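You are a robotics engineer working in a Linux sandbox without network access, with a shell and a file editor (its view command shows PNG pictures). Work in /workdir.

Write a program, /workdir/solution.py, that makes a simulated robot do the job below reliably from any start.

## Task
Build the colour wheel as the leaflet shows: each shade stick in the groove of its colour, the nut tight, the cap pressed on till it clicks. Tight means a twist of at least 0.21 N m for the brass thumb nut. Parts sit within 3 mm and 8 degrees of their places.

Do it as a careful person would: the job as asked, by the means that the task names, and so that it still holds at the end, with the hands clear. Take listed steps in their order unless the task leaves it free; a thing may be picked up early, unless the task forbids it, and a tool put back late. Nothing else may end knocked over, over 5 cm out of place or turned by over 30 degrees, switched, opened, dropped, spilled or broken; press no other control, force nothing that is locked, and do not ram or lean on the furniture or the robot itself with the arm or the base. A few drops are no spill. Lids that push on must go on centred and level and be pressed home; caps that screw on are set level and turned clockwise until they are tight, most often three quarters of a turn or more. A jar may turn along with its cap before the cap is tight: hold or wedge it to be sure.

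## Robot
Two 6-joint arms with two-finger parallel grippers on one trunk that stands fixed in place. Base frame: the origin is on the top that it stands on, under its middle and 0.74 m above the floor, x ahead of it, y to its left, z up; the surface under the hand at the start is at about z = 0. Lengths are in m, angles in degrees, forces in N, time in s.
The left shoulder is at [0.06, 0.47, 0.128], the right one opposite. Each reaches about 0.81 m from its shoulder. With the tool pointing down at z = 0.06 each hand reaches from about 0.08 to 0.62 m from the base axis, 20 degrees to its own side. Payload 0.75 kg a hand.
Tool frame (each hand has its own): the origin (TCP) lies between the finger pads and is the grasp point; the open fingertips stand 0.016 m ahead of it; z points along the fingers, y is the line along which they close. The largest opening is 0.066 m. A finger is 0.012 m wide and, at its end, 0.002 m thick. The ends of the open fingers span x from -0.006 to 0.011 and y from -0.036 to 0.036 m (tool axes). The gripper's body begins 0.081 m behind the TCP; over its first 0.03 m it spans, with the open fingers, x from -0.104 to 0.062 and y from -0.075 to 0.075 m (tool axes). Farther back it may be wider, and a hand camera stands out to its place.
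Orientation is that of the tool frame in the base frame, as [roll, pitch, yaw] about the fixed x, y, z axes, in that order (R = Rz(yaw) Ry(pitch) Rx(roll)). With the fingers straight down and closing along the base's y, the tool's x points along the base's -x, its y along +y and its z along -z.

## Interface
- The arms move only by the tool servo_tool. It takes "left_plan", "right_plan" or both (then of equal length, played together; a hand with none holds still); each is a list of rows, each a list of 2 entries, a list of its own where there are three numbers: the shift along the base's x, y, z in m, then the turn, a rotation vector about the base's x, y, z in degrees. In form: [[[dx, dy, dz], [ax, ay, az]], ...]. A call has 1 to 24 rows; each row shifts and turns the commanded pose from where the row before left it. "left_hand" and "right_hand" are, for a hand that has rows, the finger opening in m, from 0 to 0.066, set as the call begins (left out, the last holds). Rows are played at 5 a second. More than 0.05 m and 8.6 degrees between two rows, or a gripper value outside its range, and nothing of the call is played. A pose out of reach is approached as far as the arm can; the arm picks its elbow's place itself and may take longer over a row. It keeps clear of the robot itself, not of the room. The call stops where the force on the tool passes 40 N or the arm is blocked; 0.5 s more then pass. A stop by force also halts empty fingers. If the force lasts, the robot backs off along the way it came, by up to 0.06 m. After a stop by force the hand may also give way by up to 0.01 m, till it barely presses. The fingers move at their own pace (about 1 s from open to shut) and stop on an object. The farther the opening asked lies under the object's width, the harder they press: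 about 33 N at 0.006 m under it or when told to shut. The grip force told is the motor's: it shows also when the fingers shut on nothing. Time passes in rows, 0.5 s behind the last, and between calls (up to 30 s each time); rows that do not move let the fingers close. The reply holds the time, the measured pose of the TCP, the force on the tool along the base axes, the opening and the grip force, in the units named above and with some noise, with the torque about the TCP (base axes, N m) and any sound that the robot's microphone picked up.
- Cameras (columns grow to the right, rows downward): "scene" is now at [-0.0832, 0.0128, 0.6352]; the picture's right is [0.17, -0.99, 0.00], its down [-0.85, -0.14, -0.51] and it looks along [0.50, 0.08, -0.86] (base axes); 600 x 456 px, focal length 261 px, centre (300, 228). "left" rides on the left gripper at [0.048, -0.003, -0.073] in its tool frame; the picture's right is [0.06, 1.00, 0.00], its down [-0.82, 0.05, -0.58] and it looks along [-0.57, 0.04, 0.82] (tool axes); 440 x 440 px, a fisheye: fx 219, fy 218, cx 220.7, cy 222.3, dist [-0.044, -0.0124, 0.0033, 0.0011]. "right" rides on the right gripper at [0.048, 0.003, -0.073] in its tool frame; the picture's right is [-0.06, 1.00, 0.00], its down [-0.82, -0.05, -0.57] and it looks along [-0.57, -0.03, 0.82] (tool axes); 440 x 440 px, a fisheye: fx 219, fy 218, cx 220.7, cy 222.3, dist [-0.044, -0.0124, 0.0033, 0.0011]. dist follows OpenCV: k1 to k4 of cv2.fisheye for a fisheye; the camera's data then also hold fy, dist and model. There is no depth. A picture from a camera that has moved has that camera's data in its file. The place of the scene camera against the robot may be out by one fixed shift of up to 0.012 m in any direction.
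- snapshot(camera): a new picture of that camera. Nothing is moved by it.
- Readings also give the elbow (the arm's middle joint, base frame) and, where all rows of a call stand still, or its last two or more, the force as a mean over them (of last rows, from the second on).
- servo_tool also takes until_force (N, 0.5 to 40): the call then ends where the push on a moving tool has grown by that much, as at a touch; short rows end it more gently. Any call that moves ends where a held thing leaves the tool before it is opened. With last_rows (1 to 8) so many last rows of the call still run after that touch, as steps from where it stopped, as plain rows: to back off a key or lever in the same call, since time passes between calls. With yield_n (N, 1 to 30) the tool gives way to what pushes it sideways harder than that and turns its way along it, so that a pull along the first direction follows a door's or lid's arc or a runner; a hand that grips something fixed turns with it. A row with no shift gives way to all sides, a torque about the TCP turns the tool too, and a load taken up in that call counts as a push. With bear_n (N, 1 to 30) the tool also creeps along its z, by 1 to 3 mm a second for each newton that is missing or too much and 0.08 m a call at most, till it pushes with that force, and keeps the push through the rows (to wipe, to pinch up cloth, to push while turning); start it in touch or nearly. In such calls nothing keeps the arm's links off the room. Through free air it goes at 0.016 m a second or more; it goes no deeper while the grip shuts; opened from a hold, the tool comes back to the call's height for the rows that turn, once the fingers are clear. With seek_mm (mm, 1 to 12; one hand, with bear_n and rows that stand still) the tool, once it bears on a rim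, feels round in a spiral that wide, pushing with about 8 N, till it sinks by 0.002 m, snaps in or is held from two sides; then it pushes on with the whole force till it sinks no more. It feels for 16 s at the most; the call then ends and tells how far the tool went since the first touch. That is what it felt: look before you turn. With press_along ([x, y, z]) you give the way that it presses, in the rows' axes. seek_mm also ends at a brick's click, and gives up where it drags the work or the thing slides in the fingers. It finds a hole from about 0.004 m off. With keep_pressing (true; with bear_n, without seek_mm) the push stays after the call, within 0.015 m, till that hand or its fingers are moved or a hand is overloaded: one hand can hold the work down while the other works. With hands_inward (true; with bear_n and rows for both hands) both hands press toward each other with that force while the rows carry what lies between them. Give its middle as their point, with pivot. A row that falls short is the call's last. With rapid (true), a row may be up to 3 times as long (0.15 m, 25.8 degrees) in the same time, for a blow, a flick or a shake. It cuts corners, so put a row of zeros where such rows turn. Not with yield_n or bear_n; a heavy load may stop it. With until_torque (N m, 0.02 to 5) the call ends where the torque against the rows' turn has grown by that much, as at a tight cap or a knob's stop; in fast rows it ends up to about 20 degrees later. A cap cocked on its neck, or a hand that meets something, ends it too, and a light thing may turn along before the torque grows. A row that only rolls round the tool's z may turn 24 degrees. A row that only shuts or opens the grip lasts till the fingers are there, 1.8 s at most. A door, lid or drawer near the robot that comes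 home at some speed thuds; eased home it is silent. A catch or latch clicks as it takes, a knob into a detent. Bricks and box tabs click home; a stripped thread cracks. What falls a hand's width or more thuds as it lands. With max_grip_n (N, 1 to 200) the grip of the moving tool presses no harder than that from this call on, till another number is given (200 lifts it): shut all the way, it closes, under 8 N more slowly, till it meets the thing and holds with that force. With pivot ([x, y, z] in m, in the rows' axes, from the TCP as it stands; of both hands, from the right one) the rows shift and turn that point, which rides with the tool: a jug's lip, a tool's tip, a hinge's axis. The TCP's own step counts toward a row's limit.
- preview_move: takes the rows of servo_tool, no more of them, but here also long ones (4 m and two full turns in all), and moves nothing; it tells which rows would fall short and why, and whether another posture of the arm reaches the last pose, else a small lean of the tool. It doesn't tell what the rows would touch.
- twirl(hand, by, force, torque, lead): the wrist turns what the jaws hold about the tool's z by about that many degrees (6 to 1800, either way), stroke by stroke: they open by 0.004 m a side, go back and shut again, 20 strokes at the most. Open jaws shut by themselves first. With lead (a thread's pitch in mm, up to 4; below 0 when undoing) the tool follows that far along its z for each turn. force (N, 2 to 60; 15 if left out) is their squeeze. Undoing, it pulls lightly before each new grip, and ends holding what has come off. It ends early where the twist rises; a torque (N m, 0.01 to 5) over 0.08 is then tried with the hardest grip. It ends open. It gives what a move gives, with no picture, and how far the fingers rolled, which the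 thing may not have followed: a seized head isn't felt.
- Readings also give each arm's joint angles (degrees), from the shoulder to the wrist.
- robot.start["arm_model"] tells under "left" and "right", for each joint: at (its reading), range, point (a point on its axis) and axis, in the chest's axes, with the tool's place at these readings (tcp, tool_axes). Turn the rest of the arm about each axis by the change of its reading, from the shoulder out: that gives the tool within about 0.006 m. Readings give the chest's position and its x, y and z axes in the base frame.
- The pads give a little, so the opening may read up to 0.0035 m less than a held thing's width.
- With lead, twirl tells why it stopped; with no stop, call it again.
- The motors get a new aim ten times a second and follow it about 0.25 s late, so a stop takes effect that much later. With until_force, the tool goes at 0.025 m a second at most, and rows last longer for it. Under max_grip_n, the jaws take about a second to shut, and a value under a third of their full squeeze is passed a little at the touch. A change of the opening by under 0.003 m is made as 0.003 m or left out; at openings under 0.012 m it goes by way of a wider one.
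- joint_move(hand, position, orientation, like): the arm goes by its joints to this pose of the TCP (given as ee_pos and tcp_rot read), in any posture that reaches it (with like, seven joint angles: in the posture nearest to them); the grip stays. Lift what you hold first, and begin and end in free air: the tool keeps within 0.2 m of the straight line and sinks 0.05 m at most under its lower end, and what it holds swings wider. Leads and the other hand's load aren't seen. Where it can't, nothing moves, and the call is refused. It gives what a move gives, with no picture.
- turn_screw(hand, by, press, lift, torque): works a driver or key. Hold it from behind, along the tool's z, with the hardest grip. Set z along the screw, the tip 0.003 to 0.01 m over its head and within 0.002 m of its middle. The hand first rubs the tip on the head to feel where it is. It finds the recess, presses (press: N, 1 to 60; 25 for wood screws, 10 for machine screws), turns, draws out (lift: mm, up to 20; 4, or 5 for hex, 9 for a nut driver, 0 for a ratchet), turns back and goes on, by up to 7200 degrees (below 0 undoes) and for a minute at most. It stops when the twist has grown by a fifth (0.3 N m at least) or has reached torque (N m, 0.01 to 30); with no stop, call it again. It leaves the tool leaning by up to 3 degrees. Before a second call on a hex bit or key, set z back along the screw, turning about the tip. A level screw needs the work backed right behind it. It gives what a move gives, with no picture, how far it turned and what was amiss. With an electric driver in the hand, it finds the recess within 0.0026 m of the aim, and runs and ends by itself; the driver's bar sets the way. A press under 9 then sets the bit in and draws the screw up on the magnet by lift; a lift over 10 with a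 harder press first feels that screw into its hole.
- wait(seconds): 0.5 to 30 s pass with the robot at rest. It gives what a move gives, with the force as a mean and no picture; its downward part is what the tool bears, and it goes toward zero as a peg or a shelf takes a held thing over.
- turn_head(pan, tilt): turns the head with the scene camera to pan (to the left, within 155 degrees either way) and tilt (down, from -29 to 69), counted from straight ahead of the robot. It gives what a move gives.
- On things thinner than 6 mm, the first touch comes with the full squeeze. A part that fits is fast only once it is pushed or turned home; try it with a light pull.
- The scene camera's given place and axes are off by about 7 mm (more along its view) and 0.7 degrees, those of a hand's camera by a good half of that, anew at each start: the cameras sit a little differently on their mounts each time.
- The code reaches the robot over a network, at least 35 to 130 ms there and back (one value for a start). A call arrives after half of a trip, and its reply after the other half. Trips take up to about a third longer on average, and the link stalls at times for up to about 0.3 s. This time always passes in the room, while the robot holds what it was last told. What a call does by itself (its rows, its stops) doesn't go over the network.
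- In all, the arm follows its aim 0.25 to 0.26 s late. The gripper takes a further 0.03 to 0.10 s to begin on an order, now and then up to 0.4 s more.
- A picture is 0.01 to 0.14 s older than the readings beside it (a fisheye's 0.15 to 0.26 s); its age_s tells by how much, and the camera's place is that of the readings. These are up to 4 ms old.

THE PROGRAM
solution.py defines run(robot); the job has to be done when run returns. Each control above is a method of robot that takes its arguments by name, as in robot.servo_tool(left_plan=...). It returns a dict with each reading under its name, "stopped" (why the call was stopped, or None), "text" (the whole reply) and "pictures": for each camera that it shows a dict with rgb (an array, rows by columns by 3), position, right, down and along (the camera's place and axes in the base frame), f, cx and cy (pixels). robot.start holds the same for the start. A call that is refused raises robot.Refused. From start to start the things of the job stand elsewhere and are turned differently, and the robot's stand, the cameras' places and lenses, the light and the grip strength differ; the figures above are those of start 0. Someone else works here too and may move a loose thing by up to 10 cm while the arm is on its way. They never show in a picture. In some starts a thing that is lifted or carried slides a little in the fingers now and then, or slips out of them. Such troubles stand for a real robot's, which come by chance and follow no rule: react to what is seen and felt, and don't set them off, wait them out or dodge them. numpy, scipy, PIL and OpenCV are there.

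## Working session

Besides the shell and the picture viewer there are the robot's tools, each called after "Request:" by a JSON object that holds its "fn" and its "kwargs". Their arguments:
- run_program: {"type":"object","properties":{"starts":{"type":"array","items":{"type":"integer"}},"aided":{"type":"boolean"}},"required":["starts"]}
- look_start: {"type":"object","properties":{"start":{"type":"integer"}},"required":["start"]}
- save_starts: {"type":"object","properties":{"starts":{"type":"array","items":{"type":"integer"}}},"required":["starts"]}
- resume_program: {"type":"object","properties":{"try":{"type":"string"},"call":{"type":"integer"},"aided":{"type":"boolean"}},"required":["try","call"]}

Start 0 reads:
time: 0.0
left_ee_pos: [0.3372, 0.1093, 0.2365]
left_tcp_rot: [179.6, -0.5, 179.9]
left_force: [0.4, -0.3, 0.9]
left_wrist_torque: [-0.06, -0.02, 0.02]
left_gripper_width: 0.066
left_grip_force: 0.2
left_joint angles: [52.4, 20.5, 0.0, 60.2, 0.1, 99.9, 52.3]
left_elbow: [0.1581, 0.3421, 0.3881]
right_ee_pos: [0.3497, -0.2298, 0.2373]
right_tcp_rot: [-179.6, -0.4, 180.0]
right_force: [0.8, 0.4, -0.1]
right_wrist_torque: [-0.02, 0.02, 0.0]
right_gripper_width: 0.066
right_grip_force: 0.0
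right_joint angles: [39.7, 3.7, 0.0, 83.8, 0.0, 93.2, 39.6]
right_elbow: [0.1201, -0.4201, 0.424]
chest position: [0.0001, 0.0001, 0.128]
chest axes: [[1.0, 0.0, 0.0], [0.0, 1.0, 0.0], [0.0, 0.0, 1.0]]
head pan, tilt: [9.5, 59.2]
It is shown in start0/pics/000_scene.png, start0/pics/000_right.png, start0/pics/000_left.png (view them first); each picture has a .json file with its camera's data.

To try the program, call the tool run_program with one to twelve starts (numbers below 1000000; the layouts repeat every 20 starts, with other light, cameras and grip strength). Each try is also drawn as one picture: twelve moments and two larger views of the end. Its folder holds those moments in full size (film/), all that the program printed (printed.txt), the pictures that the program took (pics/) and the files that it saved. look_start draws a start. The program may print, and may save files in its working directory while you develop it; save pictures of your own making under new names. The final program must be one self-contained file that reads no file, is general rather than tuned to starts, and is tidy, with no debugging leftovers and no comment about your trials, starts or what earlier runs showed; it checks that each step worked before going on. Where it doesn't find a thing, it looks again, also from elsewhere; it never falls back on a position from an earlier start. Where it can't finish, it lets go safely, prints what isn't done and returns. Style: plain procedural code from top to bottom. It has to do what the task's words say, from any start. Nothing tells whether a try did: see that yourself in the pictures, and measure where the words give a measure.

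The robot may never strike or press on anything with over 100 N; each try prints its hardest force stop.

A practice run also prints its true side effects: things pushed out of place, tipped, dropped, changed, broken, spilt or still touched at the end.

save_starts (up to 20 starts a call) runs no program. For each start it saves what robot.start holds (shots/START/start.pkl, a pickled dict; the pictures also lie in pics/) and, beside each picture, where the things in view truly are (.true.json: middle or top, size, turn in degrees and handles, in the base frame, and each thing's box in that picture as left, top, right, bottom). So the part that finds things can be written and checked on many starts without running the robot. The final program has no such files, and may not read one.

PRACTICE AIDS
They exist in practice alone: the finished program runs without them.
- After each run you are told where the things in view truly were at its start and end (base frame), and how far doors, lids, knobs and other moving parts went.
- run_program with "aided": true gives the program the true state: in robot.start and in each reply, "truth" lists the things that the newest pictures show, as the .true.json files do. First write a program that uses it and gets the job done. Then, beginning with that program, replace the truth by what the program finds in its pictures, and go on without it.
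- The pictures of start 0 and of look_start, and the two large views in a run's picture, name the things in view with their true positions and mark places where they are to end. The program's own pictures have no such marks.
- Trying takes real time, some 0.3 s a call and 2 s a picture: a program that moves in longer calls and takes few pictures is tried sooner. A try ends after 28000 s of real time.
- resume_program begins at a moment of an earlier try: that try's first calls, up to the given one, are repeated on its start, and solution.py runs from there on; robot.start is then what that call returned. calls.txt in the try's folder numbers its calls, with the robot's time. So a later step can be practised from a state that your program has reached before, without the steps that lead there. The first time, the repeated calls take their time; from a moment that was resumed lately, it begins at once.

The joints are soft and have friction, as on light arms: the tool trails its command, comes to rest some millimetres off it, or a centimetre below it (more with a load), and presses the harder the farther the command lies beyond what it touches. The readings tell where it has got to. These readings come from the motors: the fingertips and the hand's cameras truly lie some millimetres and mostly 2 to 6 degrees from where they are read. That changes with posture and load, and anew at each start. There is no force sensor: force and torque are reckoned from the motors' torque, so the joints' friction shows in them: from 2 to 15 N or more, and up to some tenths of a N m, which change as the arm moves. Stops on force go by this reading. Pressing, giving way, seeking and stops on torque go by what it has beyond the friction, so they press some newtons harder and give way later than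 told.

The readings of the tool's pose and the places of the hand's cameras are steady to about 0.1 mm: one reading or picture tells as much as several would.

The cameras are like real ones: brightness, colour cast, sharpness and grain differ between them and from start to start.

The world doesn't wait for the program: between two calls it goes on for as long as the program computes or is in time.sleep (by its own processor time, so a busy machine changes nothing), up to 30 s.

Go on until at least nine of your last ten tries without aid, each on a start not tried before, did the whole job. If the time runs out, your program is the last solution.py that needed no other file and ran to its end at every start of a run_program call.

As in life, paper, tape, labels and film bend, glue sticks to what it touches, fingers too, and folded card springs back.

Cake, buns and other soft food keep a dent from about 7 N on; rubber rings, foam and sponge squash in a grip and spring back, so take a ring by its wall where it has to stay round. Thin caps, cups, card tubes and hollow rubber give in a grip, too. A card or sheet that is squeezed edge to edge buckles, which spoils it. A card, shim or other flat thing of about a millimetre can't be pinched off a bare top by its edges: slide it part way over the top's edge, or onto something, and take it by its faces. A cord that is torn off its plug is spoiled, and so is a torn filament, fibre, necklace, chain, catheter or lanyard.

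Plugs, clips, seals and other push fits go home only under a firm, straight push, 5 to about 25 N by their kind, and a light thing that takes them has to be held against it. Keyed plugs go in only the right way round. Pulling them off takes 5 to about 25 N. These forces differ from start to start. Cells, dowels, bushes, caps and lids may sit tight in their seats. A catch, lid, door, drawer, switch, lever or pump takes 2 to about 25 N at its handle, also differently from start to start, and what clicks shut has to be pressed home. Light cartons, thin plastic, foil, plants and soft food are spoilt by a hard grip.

```bash
cd /workdir; ls -laR . | head -50; cat start0/pics/*.json; nproc; free -g; python -V
```

```text
.:
total 16
drwxr-xr-x  4 agent agent 4096 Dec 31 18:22 .
drwxr-xr-x 22 root  root  4096 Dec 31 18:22 ..
drwxr-xr-x  2 agent agent 4096 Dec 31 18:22 pics
drwxr-xr-x  3 agent agent 4096 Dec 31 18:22 start0

./pics:
total 8
drwxr-xr-x 2 agent agent 4096 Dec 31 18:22 .
drwxr-xr-x 4 agent agent 4096 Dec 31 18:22 ..

./start0:
total 12
drwxr-xr-x 3 agent agent 4096 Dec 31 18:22 .
drwxr-xr-x 4 agent agent 4096 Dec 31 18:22 ..
drwxr-xr-x 2 agent agent 4096 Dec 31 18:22 pics

./start0/pics:
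total 1000
drwxr-xr-x 2 agent agent   4096 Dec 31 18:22 .
drwxr-xr-x 3 agent agent   4096 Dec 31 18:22 ..
-rw-r--r-- 1 agent agent    270 Jan  1  1970 000_left.json
-rw-r--r-- 1 agent agent 277859 Jan  1  1970 000_left.png
-rw-r--r-- 1 agent agent    276 Jan  1  1970 000_right.json
-rw-r--r-- 1 agent agent 299790 Jan  1  1970 000_right.png
-rw-r--r-- 1 agent agent    198 Jan  1  1970 000_scene.json
-rw-r--r-- 1 agent agent 419150 Jan  1  1970 000_scene.png
{"position": [0.2904, 0.1055, 0.3109], "right": [-0.0565, 0.9984, 0.008], "down": [0.8219, 0.042, 0.568], "along": [0.5668, 0.0387, -0.823], "f": 219.0, "cx": 220.7, "cy": 222.3, "fy": 218.0, "dist": [-0.044, -0.0124, 0.0033, 0.0011], "model": "fisheye", "age_s": 0.239}{"position": [0.302, -0.2272, 0.3107], "right": [0.0608, 0.9981, -0.0087], "down": [0.8213, -0.0451, 0.5688], "along": [0.5673, -0.0417, -0.8224], "f": 219.0, "cx": 220.7, "cy": 222.3, "fy": 218.0, "dist": [-0.044, -0.0124, 0.0033, 0.0011], "model": "fisheye", "age_s": 0.217}{"position": [-0.0832, 0.0128, 0.6352], "right": [0.1653, -0.9862, 0.0], "down": [-0.8473, -0.142, -0.5117], "along": [0.5047, 0.0846, -0.8591], "f": 261.0, "cx": 300.0, "cy": 228.0, "age_s": 0.041}2
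               total        used        free      shared  buff/cache   available
Mem:               3           0           3           0           0           3
Swap:              0           0           0
Python 3.13.15
```

View /workdir/start0/pics/000_scene.png

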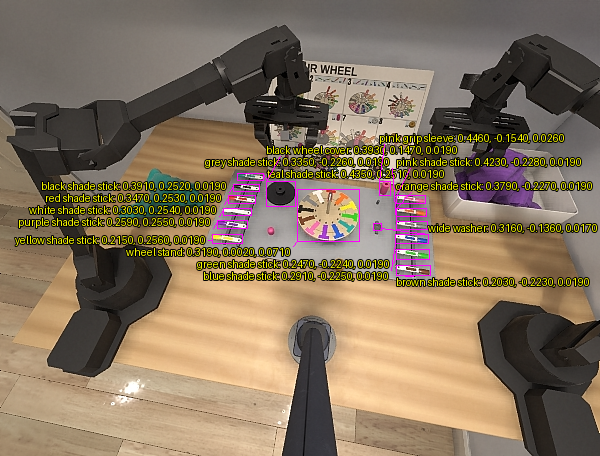

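View /workdir/start0/pics/000_right.png

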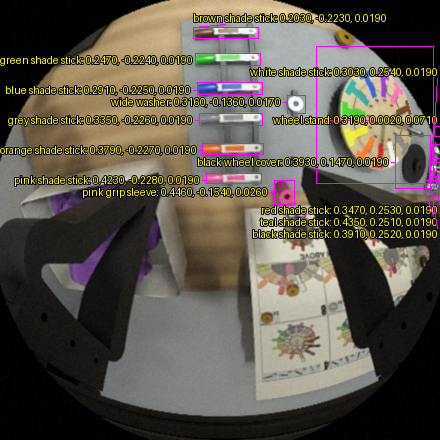

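View /workdir/start0/pics/000_left.png

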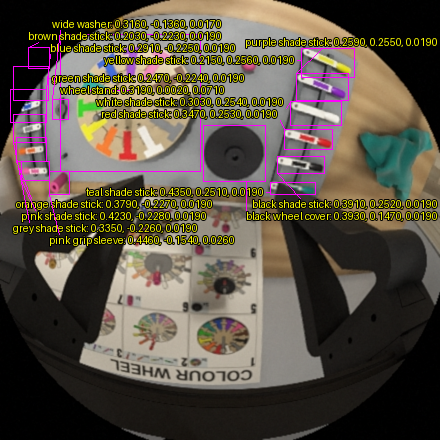

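Request:
{"fn": "save_starts", "kwargs": {"starts": [0,1,2,3,4,5,6,7,8,9,10,11,12,13,14,15,16,17,18,19]}}

```text
shots/0: start.pkl, pics/000_scene.true.json, pics/000_right.true.json, pics/000_left.true.json
shots/1: start.pkl, pics/000_scene.true.json, pics/000_right.true.json, pics/000_left.true.json
shots/2: start.pkl, pics/000_scene.true.json, pics/000_right.true.json, pics/000_left.true.json
shots/3: start.pkl, pics/000_scene.true.json, pics/000_right.true.json, pics/000_left.true.json
shots/4: start.pkl, pics/000_scene.true.json, pics/000_right.true.json, pics/000_left.true.json
shots/5: start.pkl, pics/000_scene.true.json, pics/000_right.true.json, pics/000_left.true.json
shots/6: start.pkl, pics/000_scene.true.json, pics/000_right.true.json, pics/000_left.true.json
shots/7: start.pkl, pics/000_scene.true.json, pics/000_right.true.json, pics/000_left.true.json
shots/8: start.pkl, pics/000_scene.true.json, pics/000_right.true.json, pics/000_left.true.json
shots/9: start.pkl, pics/000_scene.true.json, pics/000_right.true.json, pics/000_left.true.json
shots/10: start.pkl, pics/000_scene.true.json, pics/000_right.true.json, pics/000_left.true.json
shots/11: start.pkl, pics/000_scene.true.json, pics/000_right.true.json, pics/000_left.true.json
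shots/12: start.pkl, pics/000_scene.true.json, pics/000_right.true.json, pics/000_left.true.json
shots/13: start.pkl, pics/000_scene.true.json, pics/000_right.true.json, pics/000_left.true.json
shots/14: start.pkl, pics/000_scene.true.json, pics/000_right.true.json, pics/000_left.true.json
shots/15: start.pkl, pics/000_scene.true.json, pics/000_right.true.json, pics/000_left.true.json
shots/16: start.pkl, pics/000_scene.true.json, pics/000_right.true.json, pics/000_left.true.json
shots/17: start.pkl, pics/000_scene.true.json, pics/000_right.true.json, pics/000_left.true.json
shots/18: start.pkl, pics/000_scene.true.json, pics/000_right.true.json, pics/000_left.true.json
shots/19: start.pkl, pics/000_scene.true.json, pics/000_right.true.json, pics/000_left.true.json
```

```bash
cd /workdir; ls -R shots | head -40; cat shots/0/pics/*scene*.true.json
```

```text
shots:
0
1
10
11
12
13
14
15
16
17
18
19
2
3
4
5
6
7
8
9

shots/0:
pics
start.pkl

shots/0/pics:
000_left.json
000_left.png
000_left.true.json
000_right.json
000_right.png
000_right.true.json
000_scene.json
000_scene.png
000_scene.true.json

shots/1:
pics
start.pkl
{"time_s": 0.0, "things": [{"name": "wheel stand", "centre": [0.319, 0.002, 0.071], "size": [0.164, 0.164, 0.126], "yaw": -91.0, "tilt": 0, "foot_top_z": [0.008, 0.135], "box": [297, 189, 359, 241]}, {"name": "red shade stick", "centre": [0.347, 0.253, 0.019], "size": [0.08, 0.013, 0.005], "yaw": 89.0, "tilt": 0, "foot_top_z": [0.017, 0.022], "box": [228, 195, 255, 203]}, {"name": "orange shade stick", "centre": [0.379, -0.227, 0.019], "size": [0.08, 0.013, 0.005], "yaw": -91.0, "tilt": 0, "foot_top_z": [0.017, 0.022], "box": [396, 208, 426, 216]}, {"name": "yellow shade stick", "centre": [0.215, 0.256, 0.019], "size": [0.08, 0.013, 0.005], "yaw": 89.0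, "tilt": 0, "foot_top_z": [0.017, 0.022], "box": [212, 234, 242, 243]}, {"name": "green shade stick", "centre": [0.247, -0.224, 0.019], "size": [0.08, 0.013, 0.005], "yaw": -91.0, "tilt": 0, "foot_top_z": [0.017, 0.022], "box": [396, 249, 429, 259]}, {"name": "teal shade stick", "centre": [0.435, 0.251, 0.019], "size": [0.08, 0.013, 0.005], "yaw": 89.0, "tilt": 0, "foot_top_z": [0.017, 0.022], "box": [237, 173, 263, 180]}, {"name": "blue shade stick", "centre": [0.291, -0.225, 0.019], "size": [0.08, 0.013, 0.005], "yaw": -91.0, "tilt": 0, "foot_top_z": [0.017, 0.022], "box": [395, 234, 428, 243]}, {"name": "purple shade stick", "centre": [0.259, 0.255, 0.019], "size": [0.08, 0.013, 0.005], "yaw": 89.0, "tilt": 0, "foot_top_z": [0.017, 0.022], "box": [217, 220, 247, 228]}, {"name": "pink shade stick", "centre": [0.423, -0.228, 0.019], "size": [0.08, 0.013, 0.005], "yaw": -91.0, "tilt": 0, "foot_top_z": [0.017, 0.022], "box": [396, 195, 425, 203]}, {"name": "brown shade stick", "centre": [0.203, -0.223, 0.019], "size": [0.08, 0.013, 0.005], "yaw": -91.0, "tilt": 0, "foot_top_z": [0.017, 0.022], "box": [396, 265, 430, 275]}, {"name": "black shade stick", "centre": [0.391, 0.252, 0.019], "size": [0.08, 0.013, 0.005], "yaw": 89.0, "tilt": 0, "foot_top_z": [0.017, 0.022], "box": [233, 184, 259, 191]}, {"name": "grey shade stick", "centre": [0.335, -0.226, 0.019], "size": [0.08, 0.013, 0.005], "yaw": -91.0, "tilt": 0, "foot_top_z": [0.017, 0.022], "box": [396, 221, 427, 229]}, {"name": "white shade stick", "centre": [0.303, 0.254, 0.019], "size": [0.08, 0.013, 0.005], "yaw": 89.0, "tilt": 0, "foot_top_z": [0.017, 0.022], "box": [223, 208, 251, 215]}, {"name": "black wheel cover", "centre": [0.393, 0.147, 0.019], "size": [0.088, 0.088, 0.022], "yaw": -91.0, "tilt": 0, "foot_top_z":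 [0.008, 0.03], "box": [266, 181, 295, 206]}, {"name": "pink grip sleeve", "centre": [0.446, -0.154, 0.026], "size": [0.022, 0.022, 0.036], "yaw": 139.0, "tilt": 0, "foot_top_z": [0.008, 0.044], "box": [379, 181, 390, 195]}, {"name": "wide washer", "centre": [0.316, -0.136, 0.017], "size": [0.022, 0.022, 0.002], "yaw": -91.0, "tilt": 0, "foot_top_z": [0.016, 0.018], "box": [373, 223, 381, 230]}]}
```

```bash
cd /workdir; cat > show.py <<'E'
import sys,cv2,numpy as np
def crop(p,x0,y0,x1,y1,s):
    im=cv2.imread(p)[y0:y1,x0:x1]
    return cv2.resize(im,None,fx=s,fy=s,interpolation=cv2.INTER_CUBIC)
if __name__=="__main__":
    p=sys.argv[1]; a=list(map(int,sys.argv[2:6])); s=float(sys.argv[6])
    cv2.imwrite(sys.argv[7] if len(sys.argv)>7 else '/tmp/v.png',crop(p,*a,s))
E
python show.py shots/0/pics/000_scene.png 190 50 450 290 4 /tmp/a.png
python show.py shots/0/pics/000_left.png 0 0 440 440 2.5 /tmp/b.png
python - <<'E'
import json,pickle,glob
for s in range(20):
    T={}
    for c in ['scene','left','right']:
        for t in json.load(open(f'shots/{s}/pics/000_{c}.true.json'))['things']:
            T[t['name']]=t
    print('---',s)
    for n,t in T.items():
        if 'stick' not in n or s<2: print('  ',n,t['centre'],t['size'],t['yaw'],t['foot_top_z'],{k:v for k,v in t.items() if k not in ('name','centre','size','yaw','foot_top_z','box','tilt')})
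d=pickle.load(open('shots/0/start.pkl','rb'))
for k,v in d.items():
    if k!='pictures': print(k,v)
print({k:{a:(b if a!='rgb' else b.shape) for a,b in v.items()} for k,v in d['pictures'].items()})
E
```

```text
--- 0
   wheel stand [0.319, 0.002, 0.071] [0.164, 0.164, 0.126] -91.0 [0.008, 0.135] {}
   red shade stick [0.347, 0.253, 0.019] [0.08, 0.013, 0.005] 89.0 [0.017, 0.022] {}
   orange shade stick [0.379, -0.227, 0.019] [0.08, 0.013, 0.005] -91.0 [0.017, 0.022] {}
   yellow shade stick [0.215, 0.256, 0.019] [0.08, 0.013, 0.005] 89.0 [0.017, 0.022] {}
   green shade stick [0.247, -0.224, 0.019] [0.08, 0.013, 0.005] -91.0 [0.017, 0.022] {}
   teal shade stick [0.435, 0.251, 0.019] [0.08, 0.013, 0.005] 89.0 [0.017, 0.022] {}
   blue shade stick [0.291, -0.225, 0.019] [0.08, 0.013, 0.005] -91.0 [0.017, 0.022] {}
   purple shade stick [0.259, 0.255, 0.019] [0.08, 0.013, 0.005] 89.0 [0.017, 0.022] {}
   pink shade stick [0.423, -0.228, 0.019] [0.08, 0.013, 0.005] -91.0 [0.017, 0.022] {}
   brown shade stick [0.203, -0.223, 0.019] [0.08, 0.013, 0.005] -91.0 [0.017, 0.022] {}
   black shade stick [0.391, 0.252, 0.019] [0.08, 0.013, 0.005] 89.0 [0.017, 0.022] {}
   grey shade stick [0.335, -0.226, 0.019] [0.08, 0.013, 0.005] -91.0 [0.017, 0.022] {}
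   white shade stick [0.303, 0.254, 0.019] [0.08, 0.013, 0.005] 89.0 [0.017, 0.022] {}
   black wheel cover [0.393, 0.147, 0.019] [0.088, 0.088, 0.022] -91.0 [0.008, 0.03] {}
   pink grip sleeve [0.446, -0.154, 0.026] [0.022, 0.022, 0.036] 139.0 [0.008, 0.044] {}
   wide washer [0.316, -0.136, 0.017] [0.022, 0.022, 0.002] -91.0 [0.016, 0.018] {}
--- 1
   wheel stand [0.365, -0.002, 0.071] [0.164, 0.164, 0.126] -90.0 [0.008, 0.135] {}
   red shade stick [0.387, 0.25, 0.019] [0.08, 0.013, 0.005] 90.0 [0.017, 0.022] {}
   orange shade stick [0.431, -0.23, 0.019] [0.08, 0.013, 0.005] -90.0 [0.017, 0.022] {}
   yellow shade stick [0.255, 0.25, 0.019] [0.08, 0.013, 0.005] 90.0 [0.017, 0.022] {}
   green shade stick [0.299, -0.23, 0.019] [0.08, 0.013, 0.005] -90.0 [0.017, 0.022] {}
   teal shade stick [0.475, 0.25, 0.019] [0.08, 0.013, 0.005] 90.0 [0.017, 0.022] {}
   blue shade stick [0.343, -0.23, 0.019] [0.08, 0.013, 0.005] -90.0 [0.017, 0.022] {}
   purple shade stick [0.299, 0.25, 0.019] [0.08, 0.013, 0.005] 90.0 [0.017, 0.022] {}
   pink shade stick [0.475, -0.23, 0.019] [0.08, 0.013, 0.005] -90.0 [0.017, 0.022] {}
   brown shade stick [0.255, -0.23, 0.019] [0.08, 0.013, 0.005] -90.0 [0.017, 0.022] {}
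   black shade stick [0.431, 0.25, 0.019] [0.08, 0.013, 0.005] 90.0 [0.017, 0.022] {}
   grey shade stick [0.387, -0.23, 0.019] [0.08, 0.013, 0.005] -90.0 [0.017, 0.022] {}
   white shade stick [0.343, 0.25, 0.019] [0.08, 0.013, 0.005] 90.0 [0.017, 0.022] {}
   black wheel cover [0.435, 0.145, 0.019] [0.088, 0.088, 0.022] -90.0 [0.008, 0.03] {}
   pink grip sleeve [0.494, -0.089, 0.026] [0.022, 0.022, 0.036] -123.0 [0.008, 0.044] {}
   wide washer [0.365, -0.14, 0.017] [0.022, 0.022, 0.002] -90.0 [0.016, 0.018] {}
--- 2
   wheel stand [0.365, -0.002, 0.071] [0.164, 0.164, 0.126] -90.0 [0.008, 0.135] {}
   black wheel cover [0.435, 0.145, 0.019] [0.088, 0.088, 0.022] -90.0 [0.008, 0.03] {}
   pink grip sleeve [0.489, -0.051, 0.026] [0.022, 0.022, 0.036] -26.0 [0.008, 0.044] {}
   wide washer [0.365, -0.14, 0.017] [0.022, 0.022, 0.002] -90.0 [0.016, 0.018] {}
--- 3
   wheel stand [0.283, -0.021, 0.071] [0.164, 0.164, 0.126] 86.0 [0.008, 0.135] {}
   black wheel cover [0.326, 0.129, 0.019] [0.088, 0.088, 0.022] -8.0 [0.008, 0.03] {}
   pink grip sleeve [0.362, -0.155, 0.026] [0.022, 0.022, 0.036] 178.0 [0.008, 0.044] {}
   wide washer [0.265, -0.14, 0.017] [0.022, 0.022, 0.002] -90.0 [0.016, 0.018] {}
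--- 4
   wheel stand [0.234, 0.044, 0.071] [0.164, 0.164, 0.126] -4.0 [0.008, 0.135] {}
   black wheel cover [0.408, 0.134, 0.019] [0.088, 0.088, 0.022] -20.0 [0.008, 0.03] {}
   pink grip sleeve [0.429, 0.037, 0.026] [0.022, 0.022, 0.036] -41.0 [0.008, 0.044] {}
   wide washer [0.315, -0.14, 0.017] [0.022, 0.022, 0.002] -90.0 [0.016, 0.018] {}
--- 5
   wheel stand [0.365, -0.052, 0.071] [0.164, 0.164, 0.126] -90.0 [0.008, 0.135] {}
   black wheel cover [0.435, 0.095, 0.019] [0.088, 0.088, 0.022] -90.0 [0.008, 0.03] {}
   pink grip sleeve [0.426, -0.165, 0.026] [0.022, 0.022, 0.036] 88.0 [0.008, 0.044] {}
   wide washer [0.365, -0.19, 0.017] [0.022, 0.022, 0.002] -90.0 [0.016, 0.018] {}
--- 6
   wheel stand [0.265, -0.052, 0.071] [0.164, 0.164, 0.126] -90.0 [0.008, 0.135] {}
   black wheel cover [0.335, 0.095, 0.019] [0.088, 0.088, 0.022] -90.0 [0.008, 0.03] {}
   pink grip sleeve [0.421, -0.163, 0.018] [0.022, 0.022, 0.036] -38.0 [-0.004, 0.04] {}
   wide washer [0.265, -0.19, 0.017] [0.022, 0.022, 0.002] -90.0 [0.016, 0.018] {}
--- 7
   wheel stand [0.193, 0.003, 0.071] [0.164, 0.164, 0.126] 75.0 [0.008, 0.135] {}
   black wheel cover [0.392, 0.061, 0.019] [0.088, 0.088, 0.022] 30.0 [0.008, 0.03] {}
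   pink grip sleeve [0.361, -0.095, 0.026] [0.022, 0.022, 0.036] 68.0 [0.008, 0.044] {}
   wide washer [0.315, -0.14, 0.017] [0.022, 0.022, 0.002] -90.0 [0.016, 0.018] {}
--- 8
   wheel stand [0.315, -0.002, 0.071] [0.164, 0.164, 0.126] -90.0 [0.008, 0.135] {}
   black wheel cover [0.385, 0.145, 0.019] [0.088, 0.088, 0.022] -90.0 [0.008, 0.03] {}
   pink grip sleeve [0.449, -0.029, 0.026] [0.022, 0.022, 0.036] -91.0 [0.008, 0.044] {}
   wide washer [0.315, -0.14, 0.017] [0.022, 0.022, 0.002] -90.0 [0.016, 0.018] {}
--- 9
   wheel stand [0.365, -0.052, 0.071] [0.164, 0.164, 0.126] -90.0 [0.008, 0.135] {}
   black wheel cover [0.435, 0.095, 0.019] [0.088, 0.088, 0.022] -90.0 [0.008, 0.03] {}
   pink grip sleeve [0.503, -0.164, 0.026] [0.022, 0.022, 0.036] 37.0 [0.008, 0.044] {}
   wide washer [0.365, -0.19, 0.017] [0.022, 0.022, 0.002] -90.0 [0.016, 0.018] {}
--- 10
   wheel stand [0.267, -0.024, 0.071] [0.164, 0.164, 0.126] 158.0 [0.008, 0.135] {}
   black wheel cover [0.435, 0.095, 0.019] [0.088, 0.088, 0.022] -90.0 [0.008, 0.03] {}
   pink grip sleeve [0.472, 0.024, 0.026] [0.022, 0.022, 0.036] 103.0 [0.008, 0.044] {}
   wide washer [0.365, -0.19, 0.017] [0.022, 0.022, 0.002] -90.0 [0.016, 0.018] {}
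--- 11
   wheel stand [0.178, -0.008, 0.07] [0.164, 0.164, 0.126] 13.0 [-0.001, 0.141] {}
   black wheel cover [0.385, 0.145, 0.019] [0.088, 0.088, 0.022] -90.0 [0.008, 0.03] {}
   pink grip sleeve [0.402, -0.025, 0.026] [0.022, 0.022, 0.036] 142.0 [0.008, 0.044] {}
   wide washer [0.315, -0.14, 0.017] [0.022, 0.022, 0.002] -90.0 [0.016, 0.018] {}
--- 12
   wheel stand [0.37, 0.007, 0.071] [0.164, 0.164, 0.126] -90.0 [0.008, 0.135] {}
   black wheel cover [0.44, 0.154, 0.019] [0.088, 0.088, 0.022] -90.0 [0.008, 0.03] {}
   pink grip sleeve [0.501, -0.026, 0.026] [0.022, 0.022, 0.036] -149.0 [0.008, 0.044] {}
   wide washer [0.37, -0.131, 0.017] [0.022, 0.022, 0.002] -90.0 [0.016, 0.018] {}
--- 13
   wheel stand [0.27, 0.002, 0.071] [0.164, 0.164, 0.126] -91.0 [0.008, 0.135] {}
   black wheel cover [0.342, 0.148, 0.019] [0.088, 0.088, 0.022] -91.0 [0.008, 0.03] {}
   pink grip sleeve [0.338, -0.122, 0.026] [0.022, 0.022, 0.036] 47.0 [0.008, 0.044] {}
   wide washer [0.268, -0.136, 0.017] [0.022, 0.022, 0.002] -91.0 [0.016, 0.018] {}
--- 14
   wheel stand [0.332, -0.012, 0.071] [0.164, 0.164, 0.126] -78.0 [0.008, 0.135] {}
   black wheel cover [0.385, 0.145, 0.019] [0.088, 0.088, 0.022] -90.0 [0.008, 0.03] {}
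   pink grip sleeve [0.473, -0.086, 0.019] [0.022, 0.022, 0.036] 102.0 [-0.003, 0.042] {}
   wide washer [0.315, -0.14, 0.017] [0.022, 0.022, 0.002] -90.0 [0.016, 0.018] {}
--- 15
   wheel stand [0.315, -0.002, 0.071] [0.164, 0.164, 0.126] -90.0 [0.008, 0.135] {}
   black wheel cover [0.385, 0.145, 0.019] [0.088, 0.088, 0.022] -90.0 [0.008, 0.03] {}
   pink grip sleeve [0.444, -0.101, 0.026] [0.022, 0.022, 0.036] -91.0 [0.008, 0.044] {}
   wide washer [0.315, -0.14, 0.017] [0.022, 0.022, 0.002] -90.0 [0.016, 0.018] {}
--- 16
   wheel stand [0.265, -0.002, 0.071] [0.164, 0.164, 0.126] -90.0 [0.008, 0.135] {}
   black wheel cover [0.335, 0.145, 0.019] [0.088, 0.088, 0.022] -90.0 [0.008, 0.03] {}
   pink grip sleeve [0.372, -0.101, 0.026] [0.022, 0.022, 0.036] -80.0 [0.008, 0.044] {}
   wide washer [0.265, -0.14, 0.017] [0.022, 0.022, 0.002] -90.0 [0.016, 0.018] {}
--- 17
   wheel stand [0.317, 0.002, 0.071] [0.164, 0.164, 0.126] -89.0 [0.008, 0.135] {}
   black wheel cover [0.386, 0.15, 0.019] [0.088, 0.088, 0.022] -89.0 [0.008, 0.03] {}
   pink grip sleeve [0.425, -0.043, 0.026] [0.022, 0.022, 0.036] -97.0 [0.008, 0.044] {}
   wide washer [0.319, -0.136, 0.017] [0.022, 0.022, 0.002] -89.0 [0.016, 0.018] {}
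--- 18
   wheel stand [0.252, -0.034, 0.071] [0.164, 0.164, 0.126] -69.0 [0.008, 0.135] {}
   black wheel cover [0.469, -0.004, 0.019] [0.088, 0.088, 0.022] -100.0 [0.008, 0.03] {}
   pink grip sleeve [0.442, -0.097, 0.026] [0.022, 0.022, 0.036] 139.0 [0.008, 0.044] {}
   wide washer [0.365, -0.19, 0.017] [0.022, 0.022, 0.002] -90.0 [0.016, 0.018] {}
--- 19
   wheel stand [0.265, -0.052, 0.071] [0.164, 0.164, 0.126] -90.0 [0.008, 0.135] {}
   black wheel cover [0.335, 0.095, 0.019] [0.088, 0.088, 0.022] -90.0 [0.008, 0.03] {}
   pink grip sleeve [0.4, -0.066, 0.026] [0.022, 0.022, 0.036] -83.0 [0.008, 0.044] {}
   wide washer [0.265, -0.19, 0.017] [0.022, 0.022, 0.002] -90.0 [0.016, 0.018] {}
stopped None
text time: 0.0
left_ee_pos: [0.3372, 0.1093, 0.2365]
left_tcp_rot: [179.6, -0.5, 179.9]
left_force: [0.4, -0.3, 0.9]
left_wrist_torque: [-0.06, -0.02, 0.02]
left_gripper_width: 0.066
left_grip_force: 0.2
left_joint angles: [52.4, 20.5, 0.0, 60.2, 0.1, 99.9, 52.3]
left_elbow: [0.1581, 0.3421, 0.3881]
right_ee_pos: [0.3497, -0.2298, 0.2373]
right_tcp_rot: [-179.6, -0.4, 180.0]
right_force: [0.8, 0.4, -0.1]
right_wrist_torque: [-0.02, 0.02, 0.0]
right_gripper_width: 0.066
right_grip_force: 0.0
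right_joint angles: [39.7, 3.7, 0.0, 83.8, 0.0, 93.2, 39.6]
right_elbow: [0.1201, -0.4201, 0.424]
chest position: [0.0001, 0.0001, 0.128]
chest axes: [[1.0, 0.0, 0.0], [0.0, 1.0, 0.0], [0.0, 0.0, 1.0]]
head pan, tilt: [9.5, 59.2]
time 0.0
left_ee_pos [0.3372, 0.1093, 0.2365]
left_tcp_rot [179.6, -0.5, 179.9]
left_force [0.4, -0.3, 0.9]
left_wrist_torque [-0.06, -0.02, 0.02]
left_gripper_width 0.066
left_grip_force 0.2
left_joint angles [52.4, 20.5, 0.0, 60.2, 0.1, 99.9, 52.3]
left_elbow [0.1581, 0.3421, 0.3881]
right_ee_pos [0.3497, -0.2298, 0.2373]
right_tcp_rot [-179.6, -0.4, 180.0]
right_force [0.8, 0.4, -0.1]
right_wrist_torque [-0.02, 0.02, 0.0]
right_gripper_width 0.066
right_grip_force 0.0
right_joint angles [39.7, 3.7, 0.0, 83.8, 0.0, 93.2, 39.6]
right_elbow [0.1201, -0.4201, 0.424]
chest position [0.0001, 0.0001, 0.128]
chest axes [[1.0, 0.0, 0.0], [0.0, 1.0, 0.0], [0.0, 0.0, 1.0]]
head pan, tilt [9.5, 59.2]
arm_model {'left': {'at': [52.42, 20.55, 0.0, 60.19, 0.14, 99.93, 52.31], 'range': [[-175.0, 175.0], [-104.0, 70.0], [0.0, 0.0], [2.0, 178.0], [-175.0, 175.0], [-105.0, 126.0], [-175.0, 175.0]], 'point': [[0.06, 0.47, -0.048], [0.06, 0.47, 0.0], [0.06, 0.47, 0.0], [0.1582, 0.3424, 0.26], [0.2786, 0.1859, 0.2922], [0.3388, 0.1077, 0.3083], [0.3379, 0.1085, 0.2036]], 'axis': [[0.0, 0.0, -1.0], [0.7925, 0.6099, 0.0], [0.0, 0.0, 0.0], [0.7925, 0.6099, 0.0], [-0.6019, 0.7822, -0.161], [0.7927, 0.6096, -0.0023], [0.0089, -0.0077, 0.9999]], 'slides': [False, False, False, False, False, False, False], 'tcp': [0.3371, 0.1093, 0.1086], 'tool_axes': [[-1.0, 0.0015, 0.0081], [0.0015, 1.0, 0.0077], [-0.0081, 0.0077, -0.9999]]}, 'right': {'at': [39.69, 3.66, 0.0, 83.79, -0.05, 93.18, 39.61], 'range': [[-175.0, 175.0], [-104.0, 70.0], [0.0, 0.0], [2.0, 178.0], [-175.0, 175.0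], [-105.0, 126.0], [-175.0, 175.0]], 'point': [[0.06, -0.47, -0.048], [0.06, -0.47, 0.0], [0.06, -0.47, 0.0], [0.1205, -0.4198, 0.2956], [0.2742, -0.2922, 0.3045], [0.3511, -0.2284, 0.3089], [0.3503, -0.2292, 0.2042]], 'axis': [[0.0, 0.0, 1.0], [-0.6387, 0.7695, 0.0], [0.0, 0.0, 0.0], [-0.6387, 0.7695, 0.0], [0.7687, 0.638, 0.0443], [-0.6386, 0.7695, -0.0009], [-0.0081, -0.0078, -0.9999]], 'slides': [False, False, False, False, False, False, False], 'tcp': [0.3496, -0.2299, 0.1092], 'tool_axes': [[-1.0, -0.0005, 0.0073], [-0.0006, 1.0, -0.0078], [-0.0073, -0.0078, -0.9999]]}}
{'scene': {'position': array([-0.0832,  0.0128,  0.6352]), 'right': array([ 0.1653, -0.9862,  0.    ]), 'down': array([-0.8473, -0.142 , -0.5117]), 'along': array([ 0.5047,  0.0846, -0.8591]), 'f': 261.0, 'cx': 300.0, 'cy': 228.0, 'age_s': 0.041, 'rgb': (456, 600, 3)}, 'right': {'position': array([ 0.302 , -0.2272,  0.3107]), 'right': array([ 0.0608,  0.9981, -0.0087]), 'down': array([ 0.8213, -0.0451,  0.5688]), 'along': array([ 0.5673, -0.0417, -0.8224]), 'f': 219.0, 'cx': 220.7, 'cy': 222.3, 'fy': 218.0, 'dist': array([-0.044 , -0.0124,  0.0033,  0.0011]), 'model': 'fisheye', 'age_s': 0.217, 'rgb': (440, 440, 3)}, 'left': {'position': array([0.2904, 0.1055, 0.3109]), 'right': array([-0.0565,  0.9984,  0.008 ]), 'down': array([0.8219, 0.042 , 0.568 ]), 'along': array([ 0.5668,  0.0387, -0.823 ]), 'f': 219.0, 'cx': 220.7, 'cy': 222.3, 'fy': 218.0, 'dist': array([-0.044 , -0.0124,  0.0033,  0.0011]), 'model': 'fisheye', 'age_s': 0.239, 'rgb': (440, 440, 3)}}
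```

View /tmp/a.png

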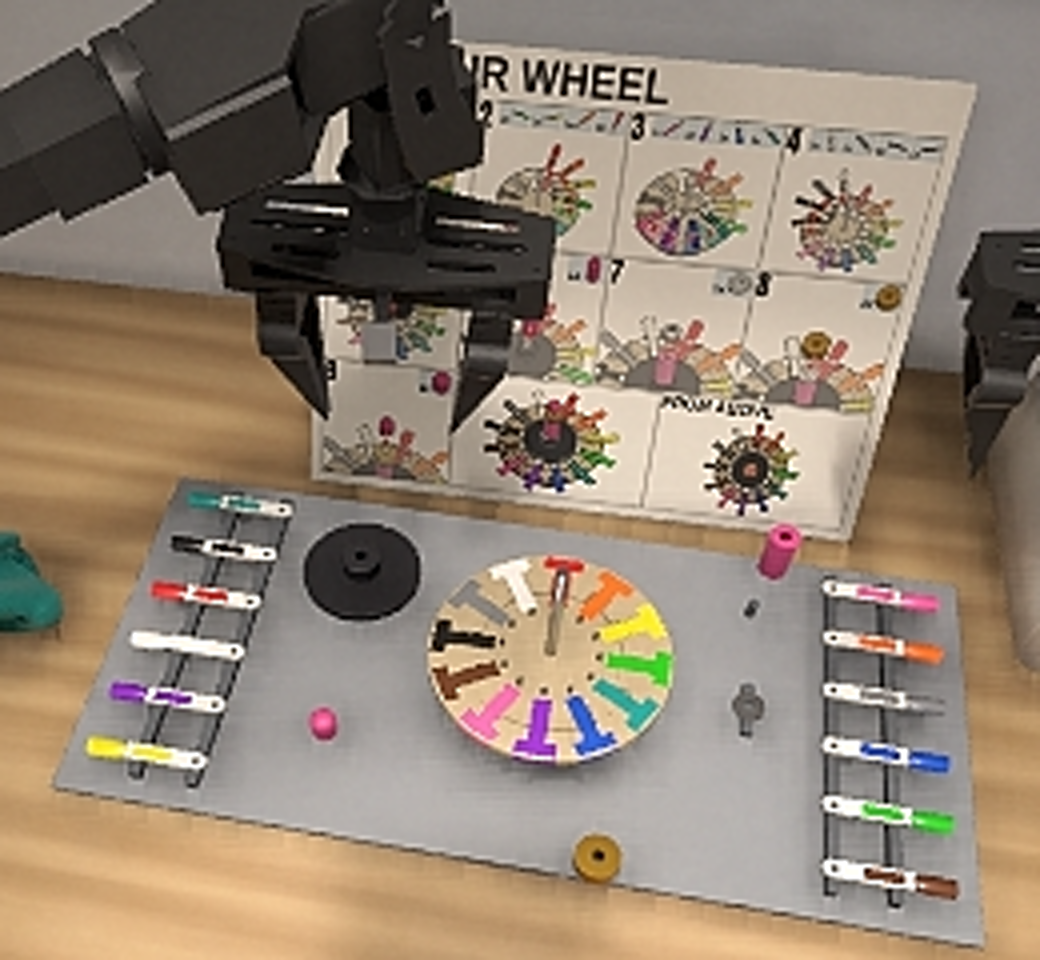

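View /tmp/b.png

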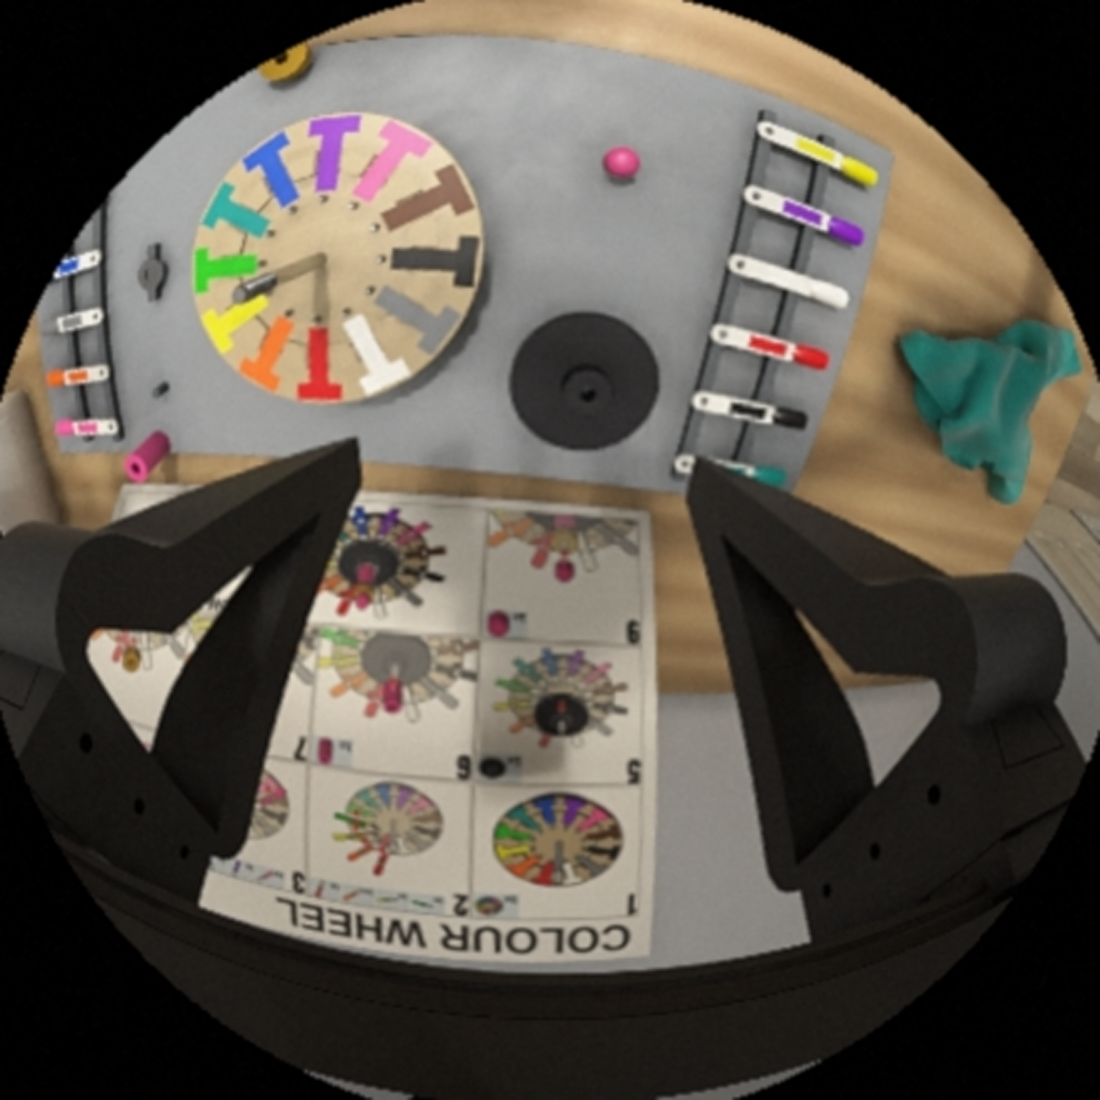

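```bash
cd /workdir; python - <<'E'
import cv2,numpy as np
for k in range(0,20,10):
  for j in range(2):
    pass
ims=[]
for s in range(20):
    im=cv2.imread(f'shots/{s}/pics/000_scene.png')
    cv2.putText(im,str(s),(10,30),0,1,(0,0,255),2)
    ims.append(im)
for k in range(0,20,6):
    g=ims[k:k+6]
    while len(g)<6: g.append(np.zeros_like(ims[0]))
    cv2.imwrite(f'/tmp/m{k//6}.png',np.vstack([np.hstack(g[:3]),np.hstack(g[3:])]))
E
```

```text
(no output)
```

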